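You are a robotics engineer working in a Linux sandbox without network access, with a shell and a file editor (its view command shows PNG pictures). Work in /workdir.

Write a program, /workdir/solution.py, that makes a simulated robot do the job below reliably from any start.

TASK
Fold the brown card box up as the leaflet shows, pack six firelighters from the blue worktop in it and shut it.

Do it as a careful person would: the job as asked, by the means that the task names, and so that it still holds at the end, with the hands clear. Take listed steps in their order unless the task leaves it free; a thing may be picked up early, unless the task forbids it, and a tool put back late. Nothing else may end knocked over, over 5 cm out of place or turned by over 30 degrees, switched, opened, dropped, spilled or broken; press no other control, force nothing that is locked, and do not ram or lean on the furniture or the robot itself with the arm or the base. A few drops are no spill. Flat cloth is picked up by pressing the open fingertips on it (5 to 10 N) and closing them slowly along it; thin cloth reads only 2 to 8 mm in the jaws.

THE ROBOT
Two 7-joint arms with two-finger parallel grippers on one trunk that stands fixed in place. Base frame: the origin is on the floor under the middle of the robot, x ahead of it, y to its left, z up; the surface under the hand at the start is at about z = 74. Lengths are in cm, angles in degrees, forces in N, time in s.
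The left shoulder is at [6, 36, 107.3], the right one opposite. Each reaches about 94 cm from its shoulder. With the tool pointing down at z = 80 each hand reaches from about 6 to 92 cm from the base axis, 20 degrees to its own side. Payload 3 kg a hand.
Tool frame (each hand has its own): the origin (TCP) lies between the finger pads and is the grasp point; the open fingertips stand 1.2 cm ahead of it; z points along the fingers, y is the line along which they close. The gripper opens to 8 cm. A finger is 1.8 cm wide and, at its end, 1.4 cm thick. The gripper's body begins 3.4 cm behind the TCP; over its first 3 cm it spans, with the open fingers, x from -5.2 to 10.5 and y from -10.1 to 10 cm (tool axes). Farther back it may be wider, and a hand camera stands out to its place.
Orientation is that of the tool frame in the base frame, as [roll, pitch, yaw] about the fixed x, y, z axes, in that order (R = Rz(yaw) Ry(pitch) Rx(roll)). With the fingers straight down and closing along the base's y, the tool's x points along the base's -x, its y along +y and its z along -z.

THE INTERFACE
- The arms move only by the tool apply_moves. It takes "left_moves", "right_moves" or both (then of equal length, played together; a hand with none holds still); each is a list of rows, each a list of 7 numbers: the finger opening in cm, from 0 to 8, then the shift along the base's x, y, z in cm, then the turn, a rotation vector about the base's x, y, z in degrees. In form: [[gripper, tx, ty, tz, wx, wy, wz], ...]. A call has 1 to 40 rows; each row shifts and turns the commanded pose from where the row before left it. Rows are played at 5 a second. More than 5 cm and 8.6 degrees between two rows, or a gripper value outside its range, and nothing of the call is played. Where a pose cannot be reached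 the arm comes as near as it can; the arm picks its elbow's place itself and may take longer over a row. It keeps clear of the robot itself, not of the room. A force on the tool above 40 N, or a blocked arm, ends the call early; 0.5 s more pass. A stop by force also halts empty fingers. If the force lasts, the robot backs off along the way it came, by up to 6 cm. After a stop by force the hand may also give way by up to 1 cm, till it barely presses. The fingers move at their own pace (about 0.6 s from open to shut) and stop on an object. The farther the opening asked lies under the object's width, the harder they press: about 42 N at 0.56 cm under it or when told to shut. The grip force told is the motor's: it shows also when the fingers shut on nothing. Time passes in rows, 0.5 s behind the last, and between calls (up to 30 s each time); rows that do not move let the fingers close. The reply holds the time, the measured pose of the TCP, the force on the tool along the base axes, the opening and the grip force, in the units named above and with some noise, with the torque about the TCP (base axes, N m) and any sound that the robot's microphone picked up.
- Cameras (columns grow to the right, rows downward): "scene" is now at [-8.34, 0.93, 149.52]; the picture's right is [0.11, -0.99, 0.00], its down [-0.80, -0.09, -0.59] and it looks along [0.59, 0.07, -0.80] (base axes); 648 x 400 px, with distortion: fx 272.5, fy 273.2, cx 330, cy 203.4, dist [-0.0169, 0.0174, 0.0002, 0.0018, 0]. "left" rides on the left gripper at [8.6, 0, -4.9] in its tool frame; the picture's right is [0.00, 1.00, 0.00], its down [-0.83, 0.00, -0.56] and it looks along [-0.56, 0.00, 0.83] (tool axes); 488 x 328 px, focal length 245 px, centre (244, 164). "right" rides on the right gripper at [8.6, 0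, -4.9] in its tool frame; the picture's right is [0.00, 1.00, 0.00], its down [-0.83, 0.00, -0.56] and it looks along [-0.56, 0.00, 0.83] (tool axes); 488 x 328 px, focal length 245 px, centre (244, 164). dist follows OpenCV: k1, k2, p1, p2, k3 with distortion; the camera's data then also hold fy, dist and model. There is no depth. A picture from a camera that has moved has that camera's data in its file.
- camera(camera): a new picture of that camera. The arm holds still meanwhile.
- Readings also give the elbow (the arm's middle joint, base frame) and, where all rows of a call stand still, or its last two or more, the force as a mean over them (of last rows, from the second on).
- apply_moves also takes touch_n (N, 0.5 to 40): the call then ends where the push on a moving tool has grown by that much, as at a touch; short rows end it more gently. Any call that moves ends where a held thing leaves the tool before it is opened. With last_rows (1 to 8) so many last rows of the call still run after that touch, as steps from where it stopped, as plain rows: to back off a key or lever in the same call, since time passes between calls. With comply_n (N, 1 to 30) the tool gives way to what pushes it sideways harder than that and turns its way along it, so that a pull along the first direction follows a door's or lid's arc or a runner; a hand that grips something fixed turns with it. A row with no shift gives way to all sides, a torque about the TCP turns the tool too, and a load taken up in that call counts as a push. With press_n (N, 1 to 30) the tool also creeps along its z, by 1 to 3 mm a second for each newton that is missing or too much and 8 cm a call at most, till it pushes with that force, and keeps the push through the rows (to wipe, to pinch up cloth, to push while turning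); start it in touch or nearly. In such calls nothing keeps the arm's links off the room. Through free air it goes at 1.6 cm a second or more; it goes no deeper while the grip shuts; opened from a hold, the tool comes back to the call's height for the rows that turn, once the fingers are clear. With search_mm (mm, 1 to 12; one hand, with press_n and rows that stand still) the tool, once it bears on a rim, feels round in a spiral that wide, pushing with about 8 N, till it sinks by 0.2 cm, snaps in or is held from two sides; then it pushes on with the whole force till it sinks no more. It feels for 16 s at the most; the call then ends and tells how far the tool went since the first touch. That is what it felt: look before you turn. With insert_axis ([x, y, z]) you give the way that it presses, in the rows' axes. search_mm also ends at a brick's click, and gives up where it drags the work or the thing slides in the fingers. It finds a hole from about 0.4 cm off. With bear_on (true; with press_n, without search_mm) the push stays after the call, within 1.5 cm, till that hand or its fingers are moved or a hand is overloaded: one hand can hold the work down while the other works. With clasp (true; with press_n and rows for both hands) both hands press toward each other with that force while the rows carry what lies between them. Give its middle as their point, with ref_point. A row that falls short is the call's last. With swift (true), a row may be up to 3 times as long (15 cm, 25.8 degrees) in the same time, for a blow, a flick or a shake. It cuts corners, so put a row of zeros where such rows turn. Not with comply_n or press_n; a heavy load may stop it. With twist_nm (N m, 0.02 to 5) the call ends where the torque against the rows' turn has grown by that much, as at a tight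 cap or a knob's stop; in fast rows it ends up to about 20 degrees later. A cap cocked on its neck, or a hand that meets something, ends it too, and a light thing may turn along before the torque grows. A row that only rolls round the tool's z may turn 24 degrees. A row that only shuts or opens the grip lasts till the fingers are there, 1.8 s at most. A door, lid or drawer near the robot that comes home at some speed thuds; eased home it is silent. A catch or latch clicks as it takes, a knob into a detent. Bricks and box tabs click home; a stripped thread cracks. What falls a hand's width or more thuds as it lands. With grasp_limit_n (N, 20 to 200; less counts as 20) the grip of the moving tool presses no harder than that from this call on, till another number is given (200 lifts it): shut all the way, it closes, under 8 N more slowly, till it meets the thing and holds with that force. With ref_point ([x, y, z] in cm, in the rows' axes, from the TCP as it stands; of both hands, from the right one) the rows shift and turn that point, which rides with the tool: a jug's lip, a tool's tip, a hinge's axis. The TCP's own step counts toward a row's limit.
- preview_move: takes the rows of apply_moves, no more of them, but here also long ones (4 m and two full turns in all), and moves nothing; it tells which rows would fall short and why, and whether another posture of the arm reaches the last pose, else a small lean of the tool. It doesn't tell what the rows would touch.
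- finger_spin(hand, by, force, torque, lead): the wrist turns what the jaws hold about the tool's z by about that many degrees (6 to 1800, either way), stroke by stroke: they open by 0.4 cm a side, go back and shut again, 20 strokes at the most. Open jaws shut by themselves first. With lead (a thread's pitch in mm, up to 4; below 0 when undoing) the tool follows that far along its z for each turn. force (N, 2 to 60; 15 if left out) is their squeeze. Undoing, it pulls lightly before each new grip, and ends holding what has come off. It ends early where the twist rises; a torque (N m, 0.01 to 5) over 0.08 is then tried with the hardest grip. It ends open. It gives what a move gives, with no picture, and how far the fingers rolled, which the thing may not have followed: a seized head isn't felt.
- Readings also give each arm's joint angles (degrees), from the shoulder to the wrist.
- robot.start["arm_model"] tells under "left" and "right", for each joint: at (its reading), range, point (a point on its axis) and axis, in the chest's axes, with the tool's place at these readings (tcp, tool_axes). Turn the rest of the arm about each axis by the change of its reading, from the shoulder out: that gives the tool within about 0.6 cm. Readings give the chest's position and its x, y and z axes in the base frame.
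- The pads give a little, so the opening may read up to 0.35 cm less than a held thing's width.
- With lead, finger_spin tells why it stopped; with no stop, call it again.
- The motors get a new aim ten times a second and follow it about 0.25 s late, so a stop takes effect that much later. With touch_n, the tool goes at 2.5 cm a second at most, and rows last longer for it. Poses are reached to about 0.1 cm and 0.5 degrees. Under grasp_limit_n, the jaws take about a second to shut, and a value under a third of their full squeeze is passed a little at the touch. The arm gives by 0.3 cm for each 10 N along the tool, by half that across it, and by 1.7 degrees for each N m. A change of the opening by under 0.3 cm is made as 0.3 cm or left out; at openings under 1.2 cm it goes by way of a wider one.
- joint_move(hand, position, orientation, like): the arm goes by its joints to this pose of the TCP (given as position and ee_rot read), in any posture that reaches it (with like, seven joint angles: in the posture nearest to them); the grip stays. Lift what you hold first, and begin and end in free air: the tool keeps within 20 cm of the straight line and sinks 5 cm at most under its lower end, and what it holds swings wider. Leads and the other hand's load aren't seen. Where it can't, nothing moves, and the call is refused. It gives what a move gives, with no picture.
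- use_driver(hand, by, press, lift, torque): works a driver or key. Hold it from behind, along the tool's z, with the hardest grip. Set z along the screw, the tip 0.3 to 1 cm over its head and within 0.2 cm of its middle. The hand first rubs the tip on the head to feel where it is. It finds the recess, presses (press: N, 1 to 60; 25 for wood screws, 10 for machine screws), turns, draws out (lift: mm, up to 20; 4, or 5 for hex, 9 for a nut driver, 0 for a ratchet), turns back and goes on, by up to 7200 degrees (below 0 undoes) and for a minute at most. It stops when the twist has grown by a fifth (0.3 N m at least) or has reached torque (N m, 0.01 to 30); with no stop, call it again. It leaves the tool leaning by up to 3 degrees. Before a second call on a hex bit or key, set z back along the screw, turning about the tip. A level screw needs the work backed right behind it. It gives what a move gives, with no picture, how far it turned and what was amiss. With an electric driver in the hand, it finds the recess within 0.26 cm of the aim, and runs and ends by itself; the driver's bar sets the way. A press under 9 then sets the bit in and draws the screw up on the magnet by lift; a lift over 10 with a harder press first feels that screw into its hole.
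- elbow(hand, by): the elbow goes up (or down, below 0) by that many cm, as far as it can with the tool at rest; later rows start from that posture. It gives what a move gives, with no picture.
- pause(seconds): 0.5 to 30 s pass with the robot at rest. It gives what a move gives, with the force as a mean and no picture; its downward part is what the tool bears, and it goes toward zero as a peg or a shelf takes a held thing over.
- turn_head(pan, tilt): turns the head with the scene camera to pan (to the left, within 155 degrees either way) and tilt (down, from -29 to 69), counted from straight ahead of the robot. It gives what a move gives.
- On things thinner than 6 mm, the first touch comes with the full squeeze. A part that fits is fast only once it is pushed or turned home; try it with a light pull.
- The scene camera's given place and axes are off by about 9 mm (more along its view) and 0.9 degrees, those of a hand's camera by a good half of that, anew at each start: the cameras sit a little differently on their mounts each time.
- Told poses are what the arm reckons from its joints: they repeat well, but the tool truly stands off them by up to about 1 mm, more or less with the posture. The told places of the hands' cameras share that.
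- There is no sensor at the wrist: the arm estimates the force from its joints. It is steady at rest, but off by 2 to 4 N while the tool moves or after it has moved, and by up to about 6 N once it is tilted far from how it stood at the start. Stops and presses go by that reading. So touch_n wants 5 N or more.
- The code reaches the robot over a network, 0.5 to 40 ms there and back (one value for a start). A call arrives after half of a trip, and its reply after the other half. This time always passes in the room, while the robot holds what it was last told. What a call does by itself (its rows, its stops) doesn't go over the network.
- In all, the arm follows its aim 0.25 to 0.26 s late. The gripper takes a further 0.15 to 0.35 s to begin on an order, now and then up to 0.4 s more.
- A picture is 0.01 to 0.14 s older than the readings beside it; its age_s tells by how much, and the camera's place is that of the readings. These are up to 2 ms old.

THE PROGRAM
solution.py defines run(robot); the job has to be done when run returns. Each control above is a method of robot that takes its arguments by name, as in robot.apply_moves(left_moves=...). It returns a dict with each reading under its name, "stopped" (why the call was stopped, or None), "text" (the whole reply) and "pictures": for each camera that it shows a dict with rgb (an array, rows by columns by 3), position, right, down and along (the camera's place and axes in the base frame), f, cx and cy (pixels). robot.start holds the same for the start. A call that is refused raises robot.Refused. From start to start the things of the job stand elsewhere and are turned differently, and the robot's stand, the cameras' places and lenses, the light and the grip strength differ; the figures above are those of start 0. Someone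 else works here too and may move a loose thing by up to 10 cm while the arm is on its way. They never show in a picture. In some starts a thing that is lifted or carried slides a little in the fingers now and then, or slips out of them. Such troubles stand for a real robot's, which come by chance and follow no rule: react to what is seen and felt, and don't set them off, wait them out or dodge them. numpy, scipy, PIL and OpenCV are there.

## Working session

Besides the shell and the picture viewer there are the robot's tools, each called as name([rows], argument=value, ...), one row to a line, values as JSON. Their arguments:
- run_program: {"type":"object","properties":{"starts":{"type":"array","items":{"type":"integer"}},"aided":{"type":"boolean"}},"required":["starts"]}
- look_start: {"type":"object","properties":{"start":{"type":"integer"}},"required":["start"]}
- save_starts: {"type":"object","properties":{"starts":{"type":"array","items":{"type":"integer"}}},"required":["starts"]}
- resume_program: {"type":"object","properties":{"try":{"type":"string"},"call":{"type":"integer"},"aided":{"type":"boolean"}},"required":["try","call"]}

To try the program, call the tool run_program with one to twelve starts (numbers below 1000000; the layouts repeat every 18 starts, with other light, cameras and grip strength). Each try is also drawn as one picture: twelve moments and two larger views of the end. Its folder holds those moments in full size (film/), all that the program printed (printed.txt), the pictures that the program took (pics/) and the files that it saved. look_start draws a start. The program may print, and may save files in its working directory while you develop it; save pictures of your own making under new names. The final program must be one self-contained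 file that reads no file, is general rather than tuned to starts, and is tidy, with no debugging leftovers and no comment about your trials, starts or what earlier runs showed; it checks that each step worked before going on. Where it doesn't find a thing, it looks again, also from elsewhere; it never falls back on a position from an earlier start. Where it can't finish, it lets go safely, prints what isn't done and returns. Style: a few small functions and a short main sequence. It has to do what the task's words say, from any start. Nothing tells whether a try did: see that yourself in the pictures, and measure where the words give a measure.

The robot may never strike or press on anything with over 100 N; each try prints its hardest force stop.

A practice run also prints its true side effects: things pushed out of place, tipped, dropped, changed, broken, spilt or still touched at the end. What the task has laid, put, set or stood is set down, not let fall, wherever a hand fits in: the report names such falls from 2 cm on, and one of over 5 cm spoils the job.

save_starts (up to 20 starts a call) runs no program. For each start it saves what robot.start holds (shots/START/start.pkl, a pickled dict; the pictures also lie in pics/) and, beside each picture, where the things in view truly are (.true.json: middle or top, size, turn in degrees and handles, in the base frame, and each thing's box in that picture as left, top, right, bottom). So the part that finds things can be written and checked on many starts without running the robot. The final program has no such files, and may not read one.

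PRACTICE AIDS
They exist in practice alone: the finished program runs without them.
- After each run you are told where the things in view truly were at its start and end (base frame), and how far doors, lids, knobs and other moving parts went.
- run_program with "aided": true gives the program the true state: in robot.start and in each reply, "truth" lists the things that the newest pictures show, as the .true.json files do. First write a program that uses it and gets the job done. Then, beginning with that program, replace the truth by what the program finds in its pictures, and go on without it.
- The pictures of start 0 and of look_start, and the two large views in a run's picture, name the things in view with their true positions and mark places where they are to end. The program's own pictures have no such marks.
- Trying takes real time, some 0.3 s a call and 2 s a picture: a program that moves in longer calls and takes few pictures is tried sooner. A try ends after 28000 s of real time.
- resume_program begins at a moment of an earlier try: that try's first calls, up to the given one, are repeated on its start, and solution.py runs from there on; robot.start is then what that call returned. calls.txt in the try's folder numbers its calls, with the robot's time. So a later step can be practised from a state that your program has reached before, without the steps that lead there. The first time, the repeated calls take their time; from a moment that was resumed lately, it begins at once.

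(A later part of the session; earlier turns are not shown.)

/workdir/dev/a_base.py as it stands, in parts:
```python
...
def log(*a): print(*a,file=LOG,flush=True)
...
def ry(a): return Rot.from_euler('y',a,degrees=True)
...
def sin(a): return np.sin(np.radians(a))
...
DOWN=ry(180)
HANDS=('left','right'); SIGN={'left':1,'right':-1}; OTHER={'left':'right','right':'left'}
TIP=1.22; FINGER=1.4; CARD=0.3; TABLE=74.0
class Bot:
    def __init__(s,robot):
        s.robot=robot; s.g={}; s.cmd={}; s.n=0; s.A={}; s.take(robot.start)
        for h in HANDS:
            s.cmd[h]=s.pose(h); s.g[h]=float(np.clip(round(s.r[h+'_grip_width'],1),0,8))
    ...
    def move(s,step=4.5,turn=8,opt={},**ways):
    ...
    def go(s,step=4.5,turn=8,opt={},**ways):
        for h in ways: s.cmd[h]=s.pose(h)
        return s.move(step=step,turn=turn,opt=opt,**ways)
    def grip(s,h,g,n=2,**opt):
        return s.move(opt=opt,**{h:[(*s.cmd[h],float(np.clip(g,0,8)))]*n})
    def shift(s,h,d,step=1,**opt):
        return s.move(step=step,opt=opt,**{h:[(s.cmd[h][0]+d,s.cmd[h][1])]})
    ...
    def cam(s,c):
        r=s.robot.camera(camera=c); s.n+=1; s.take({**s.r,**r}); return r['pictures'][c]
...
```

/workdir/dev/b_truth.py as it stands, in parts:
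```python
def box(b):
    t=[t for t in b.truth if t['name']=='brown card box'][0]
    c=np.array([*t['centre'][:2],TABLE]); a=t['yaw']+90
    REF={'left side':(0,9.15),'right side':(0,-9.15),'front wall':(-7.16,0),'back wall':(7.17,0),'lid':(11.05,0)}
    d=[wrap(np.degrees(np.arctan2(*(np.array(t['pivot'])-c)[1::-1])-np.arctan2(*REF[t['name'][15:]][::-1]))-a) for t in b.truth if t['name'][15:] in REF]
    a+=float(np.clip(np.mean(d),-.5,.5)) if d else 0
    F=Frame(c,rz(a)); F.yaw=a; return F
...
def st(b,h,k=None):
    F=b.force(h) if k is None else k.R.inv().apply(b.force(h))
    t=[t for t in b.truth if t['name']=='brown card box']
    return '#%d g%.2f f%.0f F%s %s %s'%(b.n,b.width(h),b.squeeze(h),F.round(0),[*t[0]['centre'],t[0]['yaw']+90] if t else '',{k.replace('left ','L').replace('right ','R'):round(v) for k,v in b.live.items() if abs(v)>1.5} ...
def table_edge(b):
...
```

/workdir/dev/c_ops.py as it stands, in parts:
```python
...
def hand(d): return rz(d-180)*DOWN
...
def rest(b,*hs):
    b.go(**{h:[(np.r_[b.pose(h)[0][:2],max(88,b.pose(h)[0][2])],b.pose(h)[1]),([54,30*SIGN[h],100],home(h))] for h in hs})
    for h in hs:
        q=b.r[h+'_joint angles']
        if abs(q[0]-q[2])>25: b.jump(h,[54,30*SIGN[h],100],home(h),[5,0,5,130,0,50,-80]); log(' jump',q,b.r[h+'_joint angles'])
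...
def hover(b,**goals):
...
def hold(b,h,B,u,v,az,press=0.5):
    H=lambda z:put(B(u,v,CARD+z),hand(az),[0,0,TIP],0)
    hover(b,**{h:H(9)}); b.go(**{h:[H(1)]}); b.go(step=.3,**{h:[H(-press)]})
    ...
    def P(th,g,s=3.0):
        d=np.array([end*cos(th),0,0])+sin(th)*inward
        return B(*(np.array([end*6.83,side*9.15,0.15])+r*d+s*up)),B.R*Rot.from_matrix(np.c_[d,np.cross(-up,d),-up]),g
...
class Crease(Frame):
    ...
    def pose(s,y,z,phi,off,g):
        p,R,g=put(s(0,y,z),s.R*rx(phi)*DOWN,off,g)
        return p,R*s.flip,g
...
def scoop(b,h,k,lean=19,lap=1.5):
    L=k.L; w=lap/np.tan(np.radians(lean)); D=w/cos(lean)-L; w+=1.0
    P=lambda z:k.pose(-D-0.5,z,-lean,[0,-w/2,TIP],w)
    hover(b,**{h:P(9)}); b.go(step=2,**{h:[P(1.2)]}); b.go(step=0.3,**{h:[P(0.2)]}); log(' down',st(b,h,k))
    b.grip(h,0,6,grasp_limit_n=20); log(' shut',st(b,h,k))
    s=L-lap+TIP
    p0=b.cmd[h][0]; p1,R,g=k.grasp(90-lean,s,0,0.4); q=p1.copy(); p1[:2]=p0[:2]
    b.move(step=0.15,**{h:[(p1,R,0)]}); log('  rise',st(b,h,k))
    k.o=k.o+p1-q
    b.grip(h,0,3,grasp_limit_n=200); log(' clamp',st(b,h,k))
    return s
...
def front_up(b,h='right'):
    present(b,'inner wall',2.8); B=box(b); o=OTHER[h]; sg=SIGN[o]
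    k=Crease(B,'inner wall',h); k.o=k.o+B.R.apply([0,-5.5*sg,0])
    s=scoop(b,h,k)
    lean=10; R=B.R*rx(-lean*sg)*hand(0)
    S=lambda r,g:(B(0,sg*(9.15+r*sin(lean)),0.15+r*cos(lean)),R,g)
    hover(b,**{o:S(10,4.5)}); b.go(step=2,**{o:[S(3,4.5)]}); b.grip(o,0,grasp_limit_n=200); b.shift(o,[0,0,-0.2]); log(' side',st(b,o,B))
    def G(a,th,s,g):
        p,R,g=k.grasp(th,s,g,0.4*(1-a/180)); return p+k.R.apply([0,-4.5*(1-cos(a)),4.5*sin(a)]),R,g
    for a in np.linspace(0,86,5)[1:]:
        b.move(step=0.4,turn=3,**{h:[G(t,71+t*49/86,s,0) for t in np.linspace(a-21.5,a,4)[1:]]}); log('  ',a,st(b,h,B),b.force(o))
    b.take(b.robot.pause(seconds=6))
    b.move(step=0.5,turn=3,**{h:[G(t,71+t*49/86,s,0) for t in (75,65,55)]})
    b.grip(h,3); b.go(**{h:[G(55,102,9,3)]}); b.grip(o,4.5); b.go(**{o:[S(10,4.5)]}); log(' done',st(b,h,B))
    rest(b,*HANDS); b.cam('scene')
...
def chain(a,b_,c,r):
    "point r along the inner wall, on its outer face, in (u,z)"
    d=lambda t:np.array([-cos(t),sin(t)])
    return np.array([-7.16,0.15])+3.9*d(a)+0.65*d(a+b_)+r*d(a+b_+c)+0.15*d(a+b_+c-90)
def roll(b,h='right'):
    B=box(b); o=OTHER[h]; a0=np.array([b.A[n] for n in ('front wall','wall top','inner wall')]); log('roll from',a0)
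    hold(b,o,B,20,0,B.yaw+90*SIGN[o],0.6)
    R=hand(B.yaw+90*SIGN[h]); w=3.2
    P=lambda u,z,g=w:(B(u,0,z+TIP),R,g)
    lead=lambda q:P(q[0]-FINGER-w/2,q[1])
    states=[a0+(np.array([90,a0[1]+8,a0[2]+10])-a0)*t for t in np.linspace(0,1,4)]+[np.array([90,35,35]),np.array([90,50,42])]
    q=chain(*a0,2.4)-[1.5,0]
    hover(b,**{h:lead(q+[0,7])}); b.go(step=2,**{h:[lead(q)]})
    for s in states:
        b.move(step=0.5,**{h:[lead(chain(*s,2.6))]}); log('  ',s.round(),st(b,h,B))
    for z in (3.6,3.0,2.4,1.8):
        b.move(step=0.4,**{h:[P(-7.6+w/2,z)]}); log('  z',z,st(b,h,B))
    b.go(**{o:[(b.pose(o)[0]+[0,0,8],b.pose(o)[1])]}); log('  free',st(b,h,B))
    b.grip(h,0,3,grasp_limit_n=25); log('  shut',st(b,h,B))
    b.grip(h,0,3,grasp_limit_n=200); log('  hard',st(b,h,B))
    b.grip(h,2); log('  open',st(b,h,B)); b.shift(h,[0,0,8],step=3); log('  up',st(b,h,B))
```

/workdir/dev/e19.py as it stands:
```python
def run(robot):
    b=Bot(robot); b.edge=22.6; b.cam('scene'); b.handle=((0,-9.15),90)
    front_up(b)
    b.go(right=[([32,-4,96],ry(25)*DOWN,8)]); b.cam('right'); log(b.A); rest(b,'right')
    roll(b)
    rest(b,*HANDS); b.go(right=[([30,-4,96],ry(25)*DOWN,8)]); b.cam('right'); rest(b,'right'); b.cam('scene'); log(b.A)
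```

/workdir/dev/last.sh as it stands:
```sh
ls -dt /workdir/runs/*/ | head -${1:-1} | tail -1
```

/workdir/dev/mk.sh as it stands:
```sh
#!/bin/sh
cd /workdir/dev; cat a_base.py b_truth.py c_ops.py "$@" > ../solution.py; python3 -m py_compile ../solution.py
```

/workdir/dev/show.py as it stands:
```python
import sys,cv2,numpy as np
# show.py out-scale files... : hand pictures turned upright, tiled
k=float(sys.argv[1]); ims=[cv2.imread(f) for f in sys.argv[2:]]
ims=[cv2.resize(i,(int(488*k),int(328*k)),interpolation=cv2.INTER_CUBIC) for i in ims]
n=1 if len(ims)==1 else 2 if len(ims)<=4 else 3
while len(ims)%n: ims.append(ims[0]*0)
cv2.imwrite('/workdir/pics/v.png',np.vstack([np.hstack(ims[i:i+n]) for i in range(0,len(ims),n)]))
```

resume_program(try="runs/029_start1", call=232, aided=true)

```text
start 1: the program ran to its end; ended at 1050 s after 61 calls; force stops 0; side effects: none; picture: runs/031_start1/film.png
truly, at the start (base frame, cm): brown card box middle [46.3, -0.4, 74.1], turned -125.0 degrees; firelighter middle [37.2, 35.0, 75.3], turned -6.0 degrees; brown card box inside top [46.5, -0.5, 74.3], turned -125.0 degrees; firelighter middle [37.4, 24.2, 75.3], turned -78.0 degrees; firelighter middle [58.5, -30.3, 75.3], turned 84.0 degrees; firelighter middle [50.2, -28.5, 75.3], turned 168.0 degrees; firelighter middle [32.3, -26.0, 75.3], turned 84.0 degrees; firelighter middle [45.2, 28.1, 75.3], turned 3.0 degrees; brown card box right lid wing middle [55.3, -19.0, 74.1], turned to 0.0 degrees (shut 90.0, open 0.0); brown card box right back ear middle [47.4, -14.6, 74.1], turned to 0.0 degrees (shut 90.0, open 0.0); brown card box left front ear middle [45.0, 14.0, 74.1], turned to 0.0 degrees (shut 90.0, open 0.0); brown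 card box left side middle [52.7, 8.8, 74.1], turned to 0.0 degrees (shut 90.0, open 0.0); brown card box lid middle [60.9, -10.5, 74.1], turned to 0.0 degrees (shut 90.0, open 0.0); brown card box lid flap middle [67.6, -15.1, 74.1], turned to 0.0 degrees (shut 90.0, open 0.0); brown card box left back ear middle [60.1, 3.6, 74.1], turned to 0.0 degrees (shut 90.0, open 0.0); brown card box back wall middle [53.8, -5.6, 74.1], turned to -0.0 degrees (shut 90.0, open 0.0)
truly, at the end (base frame, cm): brown card box middle [34.0, 0.1, 74.2], turned -90.0 degrees; firelighter middle [36.5, 43.9, 75.3], turned -6.0 degrees; brown card box inside top [34.1, 0.1, 74.3], turned -90.0 degrees; firelighter middle [45.6, 43.9, 75.3], turned 2.0 degrees; firelighter middle [54.6, 44.1, 75.3], turned -77.0 degrees; firelighter middle [36.6, -44.1, 75.3], turned 84.0 degrees; firelighter middle [45.6, -44.1, 75.3], turned 168.0 degrees; firelighter middle [54.6, -44.1, 75.3], turned 84.0 degrees; brown card box left lid wing middle [51.9, 10.3, 74.2], turned to 0.5 degrees (shut 90.0, open 0.0); brown card box right lid wing middle [52.0, -10.0, 74.2], turned to 0.4 degrees (shut 90.0, open 0.0); brown card box left back ear middle [41.0, 7.9, 76.8], turned to 81.6 degrees (shut 90.0, open 0.0); brown card box right back ear middle [41.2, -7.2, 76.5], turned to 81.1 degrees (shut 90.0, open 0.0); brown card box left side middle [33.9, 10.0, 76.0], turned to 68.4 degrees (shut 90.0, open 0.0); brown card box right side middle [34.0, -9.4, 76.1], turned to 79.3 degrees (shut 90.0, open 0.0); brown card box lid middle [51.7, 0.2, 74.1], turned to 0.0 degrees (shut 90.0, open 0.0); brown card box lid flap middle [59.8, 0.3, 74.2], turned to 0.1 degrees (shut 90.0, open 0.0)
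truly, parts that move: brown card box right lid wing turns from 90 (shut) to 0 (open) degrees: 0 at the start, 0 to 0.4 on the way, 0.4 at the end; brown card box right back ear turns from 90 (shut) to 0 (open) degrees: 0 at the start, 0 to 81.3 on the way, 81.1 at the end; brown card box left front ear turns from 90 (shut) to 0 (open) degrees: 0 at the start, 0 to 82.3 on the way, 82 at the end; brown card box left side turns from 90 (shut) to 0 (open) degrees: 0 at the start, 0 to 79.7 on the way, 68.4 at the end; brown card box lid turns from 90 (shut) to 0 (open) degrees: 0 at the start, 0 to 0 on the way, 0 at the end; brown card box lid flap turns from 90 (shut) to 0 (open) degrees: 0 at the start, 0 to 0.1 on the way, 0.1 at the end; brown card box left back ear turns from 90 (shut) to 0 (open) degrees: 0 at the start, 0 to 81.7 on the way, 81.6 at the end; brown card box back wall turns from 90 (shut) to 0 (open) degrees: -0 at the start, -0 to -0 on the way, -0 at the end
```

```bash
cd /workdir; sed "s/'//g; s/front ear/fe/g; s/back ear/be/g" $(dev/last.sh)log.txt; python3 dev/show.py 1.2 $(ls $(dev/last.sh)pics/*right.png | tail -2)
```

```text
 steer left -90 72
  held #4 g0.27 f38 F[1. 1. 2.] [44.5, 0.0, 74.2, 90.0] {Rside: 90, Rbe: 81, Rfe: 82}
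  moved #5 g0.27 f38 F[0. 1. 4.] [35.1, 0.0, 74.1, 0.0] {Rside: 90, Rbe: 81, Rfe: 82}
 jump [-22.2, -6.4, 28.9, 136.2, 4.6, 49.7, -86.0] [4.6, -5.6, 2.4, 136.4, 0.7, 49.3, -83.2]
 want [41.11  0.  ] 0 got [41.  0.] 0.0
 down #13 g5.30 f0 F[1. 1. 4.] [34.6, -0.1, 75.8, 0.0] {wall top: -4, inner wall: -4, Rfe: 82, front wall: -5, Rside: 80, Lfe: 82, Lside: 68, Rbe: 81}
 shut #14 g0.00 f11 F[2. 2. 3.] [33.3, -0.3, 76.2, -1.0] {Rfe: 82, front wall: -6, Rside: 79, Lfe: 82, Rbe: 81, Lside: 68}
  rise #15 g0.00 f11 F[0. 2. 0.] [33.7, -0.2, 74.2, -1.0] {Rfe: 82, wall top: -2, Rside: 79, Lfe: 82, Rbe: 81, Lside: 68}
 clamp #16 g0.00 f11 F[0. 2. 0.] [33.7, -0.2, 74.2, -1.0] {Rfe: 82, wall top: -2, Rside: 79, Lfe: 82, Rbe: 81, Lside: 68}
 side #20 g0.27 f38 F[-1.  2. 10.] [33.8, 0.0, 74.2, 0.0] {Lside: 80, Rfe: 82, Lbe: 82, Lfe: 82, Rside: 79}
   21.5 #21 g0.00 f10 F[-0.  0. -0.] [33.8, 0.0, 74.2, 0.0] {Lside: 80, Rfe: 82, Lbe: 82, Lfe: 82, Rside: 79} [-1.3  0.7  6.2]
   43.0 #22 g0.00 f10 F[0. 0. 1.] [33.8, 0.0, 74.2, 0.0] {Lside: 80, Rfe: 82, Lbe: 82, Lfe: 82, Rside: 79} [-1.5  0.8  8.2]
  TEXT 23 right hand out of reach, approached as far as the arm can: row 6 (row 6: the arm would meet the other arm; short by 0.4 cm and 2.0 degrees)
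OFF 23 right [-0.56 -0.03 -0.03] 3.3
   64.5 #23 g0.00 f11 F[-0. -0.  0.] [33.9, 0.1, 74.2, 0.0] {Lside: 80, Rfe: 82, Lbe: 82, Lfe: 82, Rside: 79} [-0.1  0.3  6.3]
  TEXT 24 right hand out of reach, approached as far as the arm can: row 1 (row 1: the arm would meet the other arm; short by 0.4 cm and 2.0 degrees)
OFF 24 right [-2.84 -0.03 -0.12] 15.5
   86.0 #24 g0.00 f11 F[-0. -0.  0.] [33.9, 0.1, 74.1, 0.0] {Lside: 80, Rfe: 82, Lbe: 82, Lfe: 82, Rside: 79} [ 0.1  3.2 11.9]
OFF 25 right [-2.81  0.08 -0.14] 15.5
OFF 26 right [-2.82  0.08 -0.14] 15.5
 done #29 g2.99 f0 F[-0.  0.  1.] [33.8, 0.1, 74.2, 0.0] {Lside: 68, Lbe: 82, Rfe: 82, Lfe: 82, Rside: 79}
 jump [-98.3, 19.5, 107.2, 135.6, -23.8, 52.9, -65.4] [7.7, -5.7, -0.7, 136.4, -0.1, 49.3, -83.0]
{lid flap: 0.1, right lid wing: 0.4, lid: 0.0, inner wall: -1.4, right be: 81.2, right fe: 81.7, wall top: -1.5, back wall: -0.0, right side: 79.3, front wall: 0.6, left fe: 82.0, left lid wing: 0.5, left be: 81.6, left side: 68.5}
roll from [ 0.6 -1.5 -1.4]
  TEXT 40 right hand out of reach, approached as far as the arm can: row 4 (row 4: the arm would meet the robots body; short by 0.5 cm and 0.0 degrees)
   [ 1. -2. -1.] #41 g3.23 f0 F[-1. -0.  1.] [34.0, 0.1, 74.2, 0.0] {}
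   [30.  1.  2.] #42 g3.23 f0 F[-0.  0.  1.] [34.0, 0.1, 74.2, 0.0] {}
   [60.  4.  5.] #43 g3.23 f0 F[-1. -1.  2.] [34.0, 0.1, 74.2, 0.0] {}
   [90.  6.  9.] #44 g3.23 f0 F[-1.  0.  1.] [34.0, 0.1, 74.2, 0.0] {Rfe: 82, Lfe: 82}
   [90 35 35] #45 g3.23 f0 F[0. 0. 2.] [34.0, 0.1, 74.2, 0.0] {Rfe: 82, Lfe: 82}
   [90 50 42] #46 g3.23 f0 F[-0.  0.  2.] [34.0, 0.1, 74.2, 0.0] {Rfe: 82, Lfe: 82}
  z 3.6 #47 g3.23 f0 F[-2. -0.  1.] [34.0, 0.1, 74.2, 0.0] {Rfe: 82, Lfe: 82}
  z 3.0 #48 g3.23 f0 F[-1. -0.  2.] [34.0, 0.1, 74.2, 0.0] {Rfe: 82, Lfe: 82}
  z 2.4 #49 g3.23 f0 F[-0. -0.  3.] [34.0, 0.1, 74.2, 0.0] {Rfe: 82, Lfe: 82}
  z 1.8 #50 g3.23 f0 F[-1.  0.  2.] [34.0, 0.1, 74.2, 0.0] {Rfe: 82, Lfe: 82}
  free #51 g3.23 f0 F[-0.  0.  2.] [34.0, 0.1, 74.2, 0.0] {Rfe: 82, Lfe: 82, Rside: 79}
  shut #52 g0.00 f29 F[-0.  0.  2.] [34.0, 0.1, 74.2, 0.0] {Rfe: 82, Lfe: 82, Rside: 79}
  hard #53 g0.00 f30 F[-0.  0.  2.] [34.0, 0.1, 74.2, 0.0] {Rfe: 82, Lfe: 82, Rside: 79}
  open #54 g2.01 f0 F[-0.  0.  2.] [34.0, 0.1, 74.2, 0.0] {Rfe: 82, Lfe: 82, Rside: 79}
  up #55 g2.01 f0 F[ 0. -1.  1.] [34.0, 0.1, 74.2, 0.0] {Rfe: 82, Lfe: 82}
{lid flap: 0.1, right lid wing: 0.4, lid: 0.0, inner wall: -1.4, right be: 81.1, right fe: 81.6, wall top: -1.5, back wall: -0.0, right side: 79.3, front wall: 0.6, left fe: 82.0, left lid wing: 0.5, left be: 81.6, left side: 68.4}
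```

```bash
cd /workdir; ls runs/031_start1/film; sed -n '250,260p' runs/031_start1/calls.txt; python3 dev/show.py 1.3 $(ls runs/031_start1/film/*.png | tail -4)
```

```text
00_932s.png
01_932s.png
02_932s.png
03_932s.png
04_932s.png
05_953s.png
06_953s.png
07_1002s.png
08_1002s.png
09_1050s.png
10_1050s.png
11_1050s.png
250 973.4 s apply_moves
251 975.1 s apply_moves
252 975.9 s apply_moves
253 977.6 s apply_moves
254 979.3 s apply_moves
255 981.0 s apply_moves
256 981.7 s apply_moves
257 988.2 s pause
258 990.5 s apply_moves
259 991.8 s apply_moves
260 992.7 s apply_moves
```

View /workdir/pics/v.png

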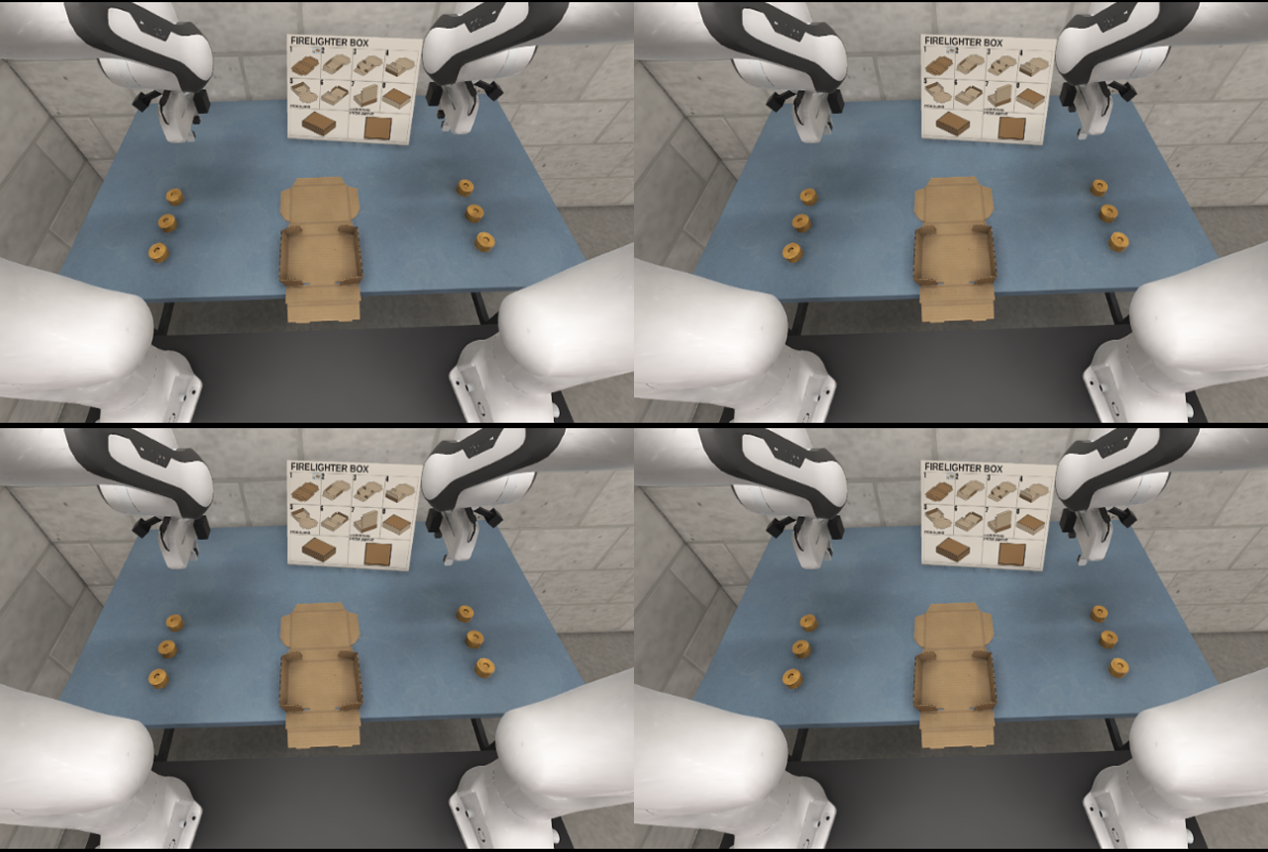

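```bash
cd /workdir; python3 - <<'E'
s=open('dev/c_ops.py').read()
s=s.replace("P=lambda z:k.pose(-D-0.5,z,-lean,[0,-w/2,TIP],w)","P=lambda z:k.pose(-D-0.5+(z-0.2)*np.tan(np.radians(lean)),z,-lean,[0,-w/2,TIP],w)")
s=s.replace("hover(b,**{h:P(9)}); b.go(step=2,**{h:[P(1.2)]}); b.go(step=0.3,**{h:[P(0.2)]})","hover(b,**{h:k.pose(1,10,-lean,[0,-w/2,TIP],w)}); b.go(step=2,**{h:[P(5),P(2.5)]}); b.go(step=0.5,**{h:[P(0.2)]})")
s=s.replace("[0,-5.5*sg,0]","[0,-7.4*sg,0]").replace("lean=10; R=B.R*rx","lean=18; R=B.R*rx").replace("B(0,sg*(9.15+r*sin(lean))","B(1.5,sg*(9.15+r*sin(lean))")
open('dev/c_ops.py','w').write(s)
s=open('dev/b_truth.py').read()
s=s.replace("{k.replace('left ','L').replace('right ','R'):round(v) for k,v in b.live.items() if abs(v)>1.5}","' '.join('%s:%d'%(k.replace('left ','L').replace('right ','R').replace('front ear','fe').replace('back ear','be').replace('lid wing','w').replace(' wall',''),round(v)) for k,v in sorted(b.live.items()) if abs(v)>1.5 and not any(q in k for q in b.mute))")
open('dev/b_truth.py','w').write(s)
s=open('dev/a_base.py').read()
s=s.replace("s.n=0; s.A={};","s.n=0; s.A={}; s.mute=[];")
open('dev/a_base.py','w').write(s)
E
sed -i "s/b.handle=((0,-9.15),90)/b.handle=((0,-9.15),90); b.mute=['back ear']/" dev/e19.py; dev/mk.sh e19.py
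```

```text
(no output)
```

resume_program(try="runs/029_start1", call=232, aided=true)

```text
start 1: the program ran to its end; ended at 1058 s after 62 calls; force stops 4, the hardest at 48 N; side effects: none; picture: runs/032_start1/film.png
truly, at the start (base frame, cm): brown card box middle [46.3, -0.4, 74.1], turned -125.0 degrees; firelighter middle [37.2, 35.0, 75.3], turned -6.0 degrees; brown card box inside top [46.5, -0.5, 74.3], turned -125.0 degrees; firelighter middle [37.4, 24.2, 75.3], turned -78.0 degrees; firelighter middle [58.5, -30.3, 75.3], turned 84.0 degrees; firelighter middle [50.2, -28.5, 75.3], turned 168.0 degrees; firelighter middle [32.3, -26.0, 75.3], turned 84.0 degrees; firelighter middle [45.2, 28.1, 75.3], turned 3.0 degrees; brown card box right lid wing middle [55.3, -19.0, 74.1], turned to 0.0 degrees (shut 90.0, open 0.0); brown card box right back ear middle [47.4, -14.6, 74.1], turned to 0.0 degrees (shut 90.0, open 0.0); brown card box left front ear middle [45.0, 14.0, 74.1], turned to 0.0 degrees (shut 90.0, open 0.0); brown card box left side middle [52.7, 8.8, 74.1], turned to 0.0 degrees (shut 90.0, open 0.0); brown card box lid middle [60.9, -10.5, 74.1], turned to 0.0 degrees (shut 90.0, open 0.0); brown card box lid flap middle [67.6, -15.1, 74.1], turned to 0.0 degrees (shut 90.0, open 0.0); brown card box left back ear middle [60.1, 3.6, 74.1], turned to 0.0 degrees (shut 90.0, open 0.0); brown card box back wall middle [53.8, -5.6, 74.1], turned to -0.0 degrees (shut 90.0, open 0.0)
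truly, at the end (base frame, cm): brown card box middle [40.1, 0.0, 74.1], turned -90.0 degrees; firelighter middle [36.5, 43.9, 75.3], turned -6.0 degrees; brown card box inside top [40.3, 0.0, 74.3], turned -90.0 degrees; firelighter middle [45.6, 43.9, 75.3], turned 2.0 degrees; firelighter middle [54.6, 44.1, 75.3], turned -77.0 degrees; firelighter middle [36.6, -44.1, 75.3], turned 84.0 degrees; firelighter middle [45.6, -44.1, 75.3], turned 168.0 degrees; firelighter middle [54.6, -44.1, 75.3], turned 84.0 degrees; brown card box left lid wing middle [58.0, 10.3, 74.2], turned to 0.5 degrees (shut 90.0, open 0.0); brown card box left back ear middle [47.2, 7.9, 76.8], turned to 81.4 degrees (shut 90.0, open 0.0); brown card box right lid wing middle [58.2, -10.0, 74.2], turned to 0.4 degrees (shut 90.0, open 0.0); brown card box right back ear middle [47.3, -7.5, 76.6], turned to 81.0 degrees (shut 90.0, open 0.0); brown card box left side middle [40.1, 9.9, 76.0], turned to 68.4 degrees (shut 90.0, open 0.0); brown card box right side middle [40.2, -9.6, 76.0], turned to 74.5 degrees (shut 90.0, open 0.0); brown card box left front ear middle [32.9, 7.6, 76.8], turned to 82.5 degrees (shut 90.0, open 0.0); brown card box right front ear middle [33.0, -7.4, 76.7], turned to 82.1 degrees (shut 90.0, open 0.0)
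truly, parts that move: brown card box right lid wing turns from 90 (shut) to 0 (open) degrees: 0 at the start, 0 to 0.4 on the way, 0.4 at the end; brown card box right back ear turns from 90 (shut) to 0 (open) degrees: 0 at the start, 0 to 81.3 on the way, 81 at the end; brown card box left front ear turns from 90 (shut) to 0 (open) degrees: 0 at the start, 0 to 109.4 on the way, 82.5 at the end; brown card box left side turns from 90 (shut) to 0 (open) degrees: 0 at the start, 0 to 73.2 on the way, 68.4 at the end; brown card box lid turns from 90 (shut) to 0 (open) degrees: 0 at the start, 0 to 0 on the way, -0 at the end; brown card box lid flap turns from 90 (shut) to 0 (open) degrees: 0 at the start, 0 to 0.1 on the way, 0.1 at the end; brown card box left back ear turns from 90 (shut) to 0 (open) degrees: 0 at the start, 0 to 81.7 on the way, 81.4 at the end; brown card box back wall turns from 90 (shut) to 0 (open) degrees: -0 at the start, -0.1 to -0 on the way, 0 at the end
```

```bash
cd /workdir; cat $(dev/last.sh)log.txt; python3 dev/show.py 1.2 $(ls $(dev/last.sh)pics/*right.png | tail -2)
```

```text
 steer left -90 72
  held #4 g0.27 f38 F[1. 2. 0.] [44.4, 0.0, 74.2, 90.0] Lfe:82 Rfe:82 Rside:90
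  moved #5 g0.27 f38 F[-0.  0.  2.] [35.0, -0.1, 74.2, 0.0] Lfe:82 Rfe:82 Rside:90
 jump [-21.6, -6.5, 28.5, 136.4, 4.2, 49.4, -85.8] [4.8, -5.6, 2.2, 136.4, 0.5, 49.2, -83.2]
 want [41.11  0.  ] 0 got [41.    0.02] 0.2
 down #13 g5.34 f1 F[ 1. -1.  4.] [35.1, 0.0, 74.2, 0.0] Lfe:82 Lside:68 Rfe:82 Rside:80
 shut #14 g3.20 f18 F[-1.  4. 15.] [36.0, -0.8, 74.3, -3.0] front:-2 inner:9 Lfe:82 Lside:68 Rfe:82 Rside:79
  rise #15 g0.70 f17 F[-1.  1.  2.] [35.6, -0.1, 74.2, 0.0] front:9 inner:28 Lfe:82 Lside:68 Rfe:82 Rside:79 wall top:14
 clamp #16 g0.24 f38 F[-1.  1.  3.] [34.8, 0.1, 74.2, 0.0] front:3 inner:46 Lfe:82 Lside:68 Rfe:82 Rside:79 wall top:20
 side #20 g0.29 f37 F[3. 1. 0.] [34.7, 0.1, 74.2, 0.0] front:4 inner:48 Lfe:82 Lside:72 Rfe:82 wall top:18
   21.5 #21 g0.24 f38 F[-2. -2. -2.] [34.7, 0.1, 74.3, 0.0] front:18 inner:46 Lfe:82 Lside:73 Rfe:82 Rside:79 wall top:18 [2.9 1.8 4.9]
   43.0 #22 g0.24 f38 F[-2. -2. -1.] [34.7, 0.1, 74.3, 1.0] front:37 inner:41 Lfe:82 Lside:73 Rfe:82 Rside:79 wall top:16 [2.8 1.4 3.7]
   64.5 #23 g0.24 f38 F[-2. -2.  1.] [34.8, 0.1, 74.3, 1.0] front:57 inner:36 Lfe:82 Lside:73 Rfe:82 Rside:79 wall top:14 [2.4 2.8 2.3]
  TEXT 24 right hand out of reach, approached as far as the arm can: row 5 (row 5: the arm would meet the other arm; short by 0.4 cm and 2.0 degrees)
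OFF 24 right [-1.1  -0.12  0.19] 5.3
   86.0 #24 g0.24 f38 F[-3. -3.  0.] [34.8, 0.1, 74.3, 1.0] front:69 inner:33 Lfe:82 Lside:73 Rfe:84 Rside:79 wall top:13 [2.4 2.4 3.2]
OFF 25 right [-0.96 -0.02  0.1 ] 5.7
OFF 26 right [-1.01  0.    0.15] 5.6
 done #29 g3.03 f0 F[-0. -0.  2.] [34.7, 0.1, 74.2, 0.0] front:38 inner:26 Lfe:82 Lside:68 Rfe:82 Rside:79 wall top:8
 jump [-53.3, -10.9, 59.6, 135.9, 12.3, 50.5, -92.1] [2.8, -5.5, 4.3, 136.2, 0.6, 49.5, -83.3]
 jump [-103.7, 15.2, 111.8, 136.0, -18.0, 51.0, -69.7] [5.9, -5.7, 1.3, 136.5, 0.0, 49.2, -82.8]
{'lid flap': 0.1, 'right lid wing': 0.4, 'lid': 0.0, 'inner wall': 25.8, 'right back ear': 81.1, 'right front ear': 82.0, 'wall top': 7.5, 'back wall': -0.0, 'right side': 78.6, 'front wall': 37.9, 'left front ear': 82.0, 'left lid wing': 0.5, 'left back ear': 81.5, 'left side': 68.5}
roll from [37.9  7.5 25.8]
   [38.  8. 26.] #42 g3.16 f0 F[-1.  1.  1.] [34.8, -0.1, 74.2, 0.0] front:40 inner:28 wall top:8
   [55. 10. 29.] #43 g3.15 f0 F[-3. -1.  1.] [34.8, -0.1, 74.2, 0.0] front:55 inner:28 Lfe:82 Rfe:82 wall top:9
   [73. 13. 32.] #44 g3.15 f0 F[-3.  1.  2.] [34.8, -0.1, 74.2, 0.0] front:74 inner:31 Lfe:82 Rfe:85 wall top:11
   [90. 16. 36.] #45 g3.13 f0 F[-4.  1.  2.] [34.8, -0.1, 74.2, 0.0] front:92 inner:34 Lfe:96 Rfe:96 wall top:12
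   [90 35 35] #46 g3.15 f0 F[-2. -1.  8.] [34.8, -0.1, 74.1, 0.0] front:95 inner:43 Lfe:104 Rfe:113 wall top:17
   [90 50 42] #47 g3.15 f0 F[-3. -6. 19.] [34.8, -0.1, 74.1, 0.0] front:97 inner:53 Lfe:109 Rfe:128 wall top:18
  TEXT 48 stopped in row 4 (right hand): the force on the tool passed its limit at 42 N (the readings are from after the stop); the commanded pose is now the measured one
  z 3.6 #48 g3.16 f1 F[-1. -1.  9.] [35.5, 0.0, 74.1, 0.0] front:96 inner:53 Lfe:108 Rfe:119 wall top:19
  TEXT 49 stopped in row 5 (right hand): the force on the tool passed its limit at 41 N (the readings are from after the stop); the commanded pose is now the measured one
  z 3.0 #49 g3.16 f0 F[-1. -0.  8.] [35.8, 0.0, 74.1, 0.0] front:96 inner:55 Lfe:107 Rfe:116 wall top:18
  TEXT 50 stopped in row 5 (right hand): the force on the tool passed its limit at 48 N (the readings are from after the stop); the commanded pose is now the measured one
  z 2.4 #50 g3.13 f0 F[-2. -1.  9.] [36.1, 0.1, 74.1, 0.0] front:95 inner:57 Lfe:104 Rfe:108 wall top:17
  TEXT 51 stopped in row 5 (right hand): the force on the tool passed its limit at 42 N (the readings are from after the stop); the commanded pose is now the measured one
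  z 1.8 #51 g3.18 f1 F[-1.  0.  8.] [36.4, 0.2, 74.1, 0.0] front:94 inner:58 Lfe:102 Rfe:105 wall top:15
  free #52 g3.16 f0 F[-1.  0.  8.] [36.4, 0.2, 74.1, 0.0] front:94 inner:60 Lfe:103 Lside:72 Rfe:106 wall top:16
  shut #53 g0.00 f30 F[ 1. -0.  8.] [35.1, 0.1, 74.2, 0.0] front:88 inner:67 Lfe:96 Lside:72 Rfe:90 wall top:18
  hard #54 g0.00 f29 F[1. 0. 8.] [35.1, 0.1, 74.2, 0.0] front:88 inner:68 Lfe:95 Lside:72 Rfe:90 wall top:18
  open #55 g1.99 f0 F[-2. -0.  4.] [36.1, 0.1, 74.1, 0.0] front:92 inner:61 Lfe:99 Lside:72 Rfe:96 wall top:16
  up #56 g2.01 f0 F[ 0. -0.  1.] [40.1, 0.0, 74.1, 0.0] front:54 inner:36 Lfe:82 wall top:8
{'lid flap': 0.1, 'right lid wing': 0.4, 'lid': -0.0, 'inner wall': 35.8, 'right back ear': 81.0, 'right front ear': 82.1, 'wall top': 7.7, 'back wall': 0.0, 'right side': 74.5, 'front wall': 53.6, 'left front ear': 82.5, 'left lid wing': 0.5, 'left back ear': 81.4, 'left side': 68.4}
```

```bash
cd /workdir; python3 - <<'E'
s=open('dev/c_ops.py').read()
i=s.index('def roll(')
s=s[:i]+'''def roll(b,h='right'):
    B=box(b); o=OTHER[h]; a0=np.array([b.A[n] for n in ('front wall','wall top','inner wall')]); log('roll from',a0)
    hold(b,o,B,20,0,B.yaw+90*SIGN[o],0.6)
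    R=hand(B.yaw+90*SIGN[h]); w=2.8; r=3.1
    P=lambda u,z,g=w:(B(u,0,z+TIP),R,g)
    lead=lambda q:P(q[0]-FINGER-w/2,q[1])
    trail=lambda q:P(q[0]-w/2,q[1])
    q=chain(*a0,r)-[1.5,0]
    hover(b,**{h:lead(q+[0,7])}); b.go(step=2,**{h:[lead(q)]})
    b.move(step=0.5,**{h:[lead(chain(*s,r)) for s in np.linspace(a0,[85,12,35],6)]}); log('  up',st(b,h,B))
    for s in ([86,16,50],[86,18,63],[86,20,74]):
        b.move(step=0.5,**{h:[lead(chain(*s,r))]}); log('  ',s,st(b,h,B))
    for s in ([86,25,84],[86,35,89],[87,48,90],[88,60,90]):
        b.move(step=0.3,**{h:[trail(chain(*s,r-FINGER+0.1))]}); log('  ',s,st(b,h,B))
    b.go(**{o:[(b.pose(o)[0]+[0,0,8],b.pose(o)[1])]}); log('  free',st(b,h,B))
    b.grip(h,0,3,grasp_limit_n=20); log('  shut',st(b,h,B))
    b.grip(h,0,3,grasp_limit_n=200); log('  hard',st(b,h,B))
    b.grip(h,2); log('  open',st(b,h,B)); b.shift(h,[0,0,8],step=3); log('  up',st(b,h,B))
'''
open('dev/c_ops.py','w').write(s)
E
cat > dev/e20.py <<'E'
def run(robot):
    b=Bot(robot); b.edge=22.6; b.mute=['back ear']
    rest(b,'right'); b.cam('scene')
    roll(b)
    rest(b,*HANDS); b.go(right=[([30,-4,96],ry(25)*DOWN,8)]); b.cam('right'); rest(b,'right'); b.cam('scene'); log(b.A)
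E
dev/mk.sh e20.py; grep camera runs/032_start1/calls.txt | tail -5
```

```text
242 953.3 s camera
266 1009.3 s camera
268 1012.4 s camera
292 1053.9 s camera
294 1057.8 s camera
```

resume_program(try="runs/032_start1", call=266, aided=true)

```text
start 1: the program crashed; ended at 1010 s after 2 calls; force stops 0; side effects: none; picture: runs/033_start1/film.png
truly, at the start (base frame, cm): brown card box middle [46.3, -0.4, 74.1], turned -125.0 degrees; firelighter middle [37.2, 35.0, 75.3], turned -6.0 degrees; brown card box inside top [46.5, -0.5, 74.3], turned -125.0 degrees; firelighter middle [37.4, 24.2, 75.3], turned -78.0 degrees; firelighter middle [58.5, -30.3, 75.3], turned 84.0 degrees; firelighter middle [50.2, -28.5, 75.3], turned 168.0 degrees; firelighter middle [32.3, -26.0, 75.3], turned 84.0 degrees; firelighter middle [45.2, 28.1, 75.3], turned 3.0 degrees; brown card box right lid wing middle [55.3, -19.0, 74.1], turned to 0.0 degrees (shut 90.0, open 0.0); brown card box right back ear middle [47.4, -14.6, 74.1], turned to 0.0 degrees (shut 90.0, open 0.0); brown card box left front ear middle [45.0, 14.0, 74.1], turned to 0.0 degrees (shut 90.0, open 0.0); brown card box left side middle [52.7, 8.8, 74.1], turned to 0.0 degrees (shut 90.0, open 0.0); brown card box lid middle [60.9, -10.5, 74.1], turned to 0.0 degrees (shut 90.0, open 0.0); brown card box lid flap middle [67.6, -15.1, 74.1], turned to 0.0 degrees (shut 90.0, open 0.0); brown card box left back ear middle [60.1, 3.6, 74.1], turned to 0.0 degrees (shut 90.0, open 0.0); brown card box back wall middle [53.8, -5.6, 74.1], turned to -0.0 degrees (shut 90.0, open 0.0)
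truly, at the end (base frame, cm): brown card box middle [34.7, 0.1, 74.2], turned -90.0 degrees; firelighter middle [36.5, 43.9, 75.3], turned -6.0 degrees; brown card box inside top [34.8, 0.1, 74.3], turned -90.0 degrees; firelighter middle [45.6, 43.9, 75.3], turned 2.0 degrees; firelighter middle [54.6, 44.1, 75.3], turned -77.0 degrees; firelighter middle [36.6, -44.1, 75.3], turned 84.0 degrees; firelighter middle [45.6, -44.1, 75.3], turned 168.0 degrees; firelighter middle [54.6, -44.1, 75.3], turned 84.0 degrees; brown card box left lid wing middle [52.6, 10.3, 74.2], turned to 0.5 degrees (shut 90.0, open 0.0); brown card box right lid wing middle [52.7, -10.0, 74.2], turned to 0.4 degrees (shut 90.0, open 0.0); brown card box left back ear middle [41.8, 7.9, 76.8], turned to 81.5 degrees (shut 90.0, open 0.0); brown card box right back ear middle [41.9, -7.3, 76.5], turned to 81.1 degrees (shut 90.0, open 0.0); brown card box left side middle [34.6, 9.9, 76.0], turned to 68.5 degrees (shut 90.0, open 0.0); brown card box right side middle [34.7, -9.5, 76.1], turned to 78.6 degrees (shut 90.0, open 0.0); brown card box lid middle [52.4, 0.2, 74.2], turned to 0.0 degrees (shut 90.0, open 0.0); brown card box lid flap middle [60.5, 0.2, 74.2], turned to 0.1 degrees (shut 90.0, open 0.0)
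truly, parts that move: brown card box right lid wing turns from 90 (shut) to 0 (open) degrees: 0 at the start, 0 to 0.4 on the way, 0.4 at the end; brown card box right back ear turns from 90 (shut) to 0 (open) degrees: 0 at the start, 0 to 81.3 on the way, 81.1 at the end; brown card box left front ear turns from 90 (shut) to 0 (open) degrees: 0 at the start, 0 to 82.3 on the way, 82 at the end; brown card box left side turns from 90 (shut) to 0 (open) degrees: 0 at the start, 0 to 73.2 on the way, 68.5 at the end; brown card box lid turns from 90 (shut) to 0 (open) degrees: 0 at the start, 0 to 0 on the way, 0 at the end; brown card box lid flap turns from 90 (shut) to 0 (open) degrees: 0 at the start, 0 to 0.1 on the way, 0.1 at the end; brown card box left back ear turns from 90 (shut) to 0 (open) degrees: 0 at the start, 0 to 81.7 on the way, 81.5 at the end; brown card box back wall turns from 90 (shut) to 0 (open) degrees: -0 at the start, -0.1 to -0 on the way, -0 at the end
Traceback (most recent call last):
  File "solution.py", line 275, in run
    roll(b)
    ~~~~^^^
  File "solution.py", line 255, in roll
    B=box(b); o=OTHER[h]; a0=np.array([b.A[n] for n in ('front wall','wall top','inner wall')]); log('roll from',a0)
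                                       ~~~^^^
KeyError: 'front wall'
```

```bash
cd /workdir; cat $(dev/last.sh)log.txt; python3 dev/show.py 1.2 $(ls $(dev/last.sh)pics/*right.png | tail -2)
```

```text
ls: cannot access '/workdir/runs/033_start1/pics/*right.png': No such file or directory
Traceback (most recent call last):
  File "/workdir/dev/show.py", line 7, in <module>
    cv2.imwrite('/workdir/pics/v.png',np.vstack([np.hstack(ims[i:i+n]) for i in range(0,len(ims),n)]))
                                      ~~~~~~~~~^^^^^^^^^^^^^^^^^^^^^^^^^^^^^^^^^^^^^^^^^^^^^^^^^^^^^^
ValueError: need at least one array to concatenate
```

```bash
cd /workdir; sed -i "s/    rest(b,'right'); b.cam('scene')$/    rest(b,'right')/" dev/e20.py; sed -n 3p dev/e20.py; dev/mk.sh e20.py
```

```text
    rest(b,'right')
```

resume_program(try="runs/032_start1", call=268, aided=true)

```text
start 1: the program ran to its end; ended at 1057 s after 24 calls; force stops 1, the hardest at 43 N; side effects: none; picture: runs/034_start1/film.png
truly, at the start (base frame, cm): brown card box middle [46.3, -0.4, 74.1], turned -125.0 degrees; firelighter middle [37.2, 35.0, 75.3], turned -6.0 degrees; brown card box inside top [46.5, -0.5, 74.3], turned -125.0 degrees; firelighter middle [37.4, 24.2, 75.3], turned -78.0 degrees; firelighter middle [58.5, -30.3, 75.3], turned 84.0 degrees; firelighter middle [50.2, -28.5, 75.3], turned 168.0 degrees; firelighter middle [32.3, -26.0, 75.3], turned 84.0 degrees; firelighter middle [45.2, 28.1, 75.3], turned 3.0 degrees; brown card box right lid wing middle [55.3, -19.0, 74.1], turned to 0.0 degrees (shut 90.0, open 0.0); brown card box right back ear middle [47.4, -14.6, 74.1], turned to 0.0 degrees (shut 90.0, open 0.0); brown card box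 left front ear middle [45.0, 14.0, 74.1], turned to 0.0 degrees (shut 90.0, open 0.0); brown card box left side middle [52.7, 8.8, 74.1], turned to 0.0 degrees (shut 90.0, open 0.0); brown card box lid middle [60.9, -10.5, 74.1], turned to 0.0 degrees (shut 90.0, open 0.0); brown card box lid flap middle [67.6, -15.1, 74.1], turned to 0.0 degrees (shut 90.0, open 0.0); brown card box left back ear middle [60.1, 3.6, 74.1], turned to 0.0 degrees (shut 90.0, open 0.0); brown card box back wall middle [53.8, -5.6, 74.1], turned to -0.0 degrees (shut 90.0, open 0.0)
truly, at the end (base frame, cm): brown card box middle [39.3, 0.0, 74.2], turned -90.0 degrees; firelighter middle [36.5, 43.9, 75.3], turned -6.0 degrees; brown card box inside top [39.5, 0.0, 74.3], turned -90.0 degrees; firelighter middle [45.6, 43.9, 75.3], turned 2.0 degrees; firelighter middle [54.6, 44.1, 75.3], turned -77.0 degrees; firelighter middle [36.6, -44.1, 75.3], turned 84.0 degrees; firelighter middle [45.6, -44.1, 75.3], turned 168.0 degrees; firelighter middle [54.6, -44.1, 75.3], turned 84.0 degrees; brown card box left lid wing middle [57.3, 10.1, 74.2], turned to 0.5 degrees (shut 90.0, open 0.0); brown card box right lid wing middle [57.2, -10.2, 74.2], turned to 0.4 degrees (shut 90.0, open 0.0); brown card box left back ear middle [46.5, 7.8, 76.8], turned to 81.5 degrees (shut 90.0, open 0.0); brown card box right back ear middle [46.4, -7.4, 76.5], turned to 81.0 degrees (shut 90.0, open 0.0); brown card box left side middle [39.3, 9.9, 76.0], turned to 68.4 degrees (shut 90.0, open 0.0); brown card box right side middle [39.3, -9.6, 76.1], turned to 76.5 degrees (shut 90.0, open 0.0); brown card box left front ear middle [32.2, 7.7, 76.8], turned to 82.5 degrees (shut 90.0, open 0.0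); brown card box right front ear middle [32.1, -7.2, 76.6], turned to 82.1 degrees (shut 90.0, open 0.0)
truly, parts that move: brown card box right lid wing turns from 90 (shut) to 0 (open) degrees: 0 at the start, 0 to 0.4 on the way, 0.4 at the end; brown card box right back ear turns from 90 (shut) to 0 (open) degrees: 0 at the start, 0 to 81.1 on the way, 81 at the end; brown card box left front ear turns from 90 (shut) to 0 (open) degrees: 0 at the start, 0 to 108.2 on the way, 82.5 at the end; brown card box left side turns from 90 (shut) to 0 (open) degrees: 0 at the start, 0 to 73.1 on the way, 68.4 at the end; brown card box lid turns from 90 (shut) to 0 (open) degrees: 0 at the start, 0 to 0 on the way, 0 at the end; brown card box lid flap turns from 90 (shut) to 0 (open) degrees: 0 at the start, 0 to 0.1 on the way, 0.1 at the end; brown card box left back ear turns from 90 (shut) to 0 (open) degrees: 0 at the start, 0 to 81.5 on the way, 81.5 at the end; brown card box back wall turns from 90 (shut) to 0 (open) degrees: -0 at the start, -0 to -0 on the way, -0 at the end
```

```bash
cd /workdir; cat $(dev/last.sh)log.txt; python3 dev/show.py 1.6 $(ls $(dev/last.sh)pics/*right.png | tail -1)
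```

```text
roll from [37.9  7.5 25.8]
  up #7 g2.75 f0 F[-3.  2.  3.] [34.7, 0.0, 74.2, 0.0] front:86 inner:33 Lfe:88 Rfe:88 wall top:12
   [86, 16, 50] #8 g2.75 f0 F[-3. -1.  6.] [34.7, 0.0, 74.1, 0.0] front:90 inner:42 Lfe:95 Rfe:91 wall top:16
   [86, 18, 63] #9 g2.77 f0 F[-0. -1.  9.] [34.7, 0.0, 74.1, 0.0] front:91 inner:51 Lfe:99 Rfe:94 wall top:17
   [86, 20, 74] #10 g2.79 f1 F[ 1. -4. 15.] [34.7, 0.0, 74.1, 0.0] front:93 inner:59 Lfe:102 Rfe:101 wall top:15
   [86, 25, 84] #11 g2.81 f1 F[ 1. -5. 20.] [34.7, 0.0, 74.1, 0.0] front:95 inner:64 Lfe:105 Rfe:112 wall top:14
   [86, 35, 89] #12 g2.82 f2 F[ 3. -6. 28.] [34.7, 0.0, 74.1, 0.0] front:96 inner:68 Lfe:108 Rfe:121 wall top:14
   [87, 48, 90] #13 g2.82 f2 F[ 3. -9. 37.] [34.7, 0.0, 74.1, 0.0] front:96 inner:71 Lfe:108 Rfe:120 wall top:14
  TEXT 14 stopped in row 2 (right hand): the force on the tool passed its limit at 43 N (the readings are from after the stop); the commanded pose is now the measured one
   [88, 60, 90] #14 g2.75 f1 F[-1. -0.  7.] [34.9, 0.1, 74.1, 0.0] front:94 inner:66 Lfe:103 Rfe:108 wall top:15
  free #15 g2.77 f0 F[-2. -1.  8.] [34.9, 0.1, 74.1, 0.0] front:94 inner:67 Lfe:103 Lside:73 Rfe:106 wall top:16
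  shut #16 g0.00 f30 F[-1. -1.  9.] [34.2, 0.1, 74.1, 0.0] front:87 inner:74 Lfe:94 Lside:73 Rfe:89 wall top:17
  hard #17 g0.00 f30 F[-0. -1.  8.] [34.2, 0.1, 74.1, 0.0] front:87 inner:74 Lfe:94 Lside:73 Rfe:89 wall top:17
  open #18 g1.99 f0 F[-1. -1.  3.] [35.1, 0.1, 74.1, 0.0] front:91 inner:67 Lfe:98 Lside:73 Rfe:93 wall top:16
  up #19 g2.01 f0 F[-1. -1.  2.] [39.3, 0.0, 74.2, 0.0] front:53 inner:40 wall top:8
{'inner wall': 39.7, 'right front ear': 82.1, 'right side': 76.5, 'wall top': 7.6, 'front wall': 53.1, 'right back ear': 81.0, 'left front ear': 82.5, 'left side': 68.4, 'left lid wing': 0.5, 'right lid wing': 0.4, 'left back ear': 81.5, 'lid': 0.0, 'lid flap': 0.1, 'back wall': -0.0}
```

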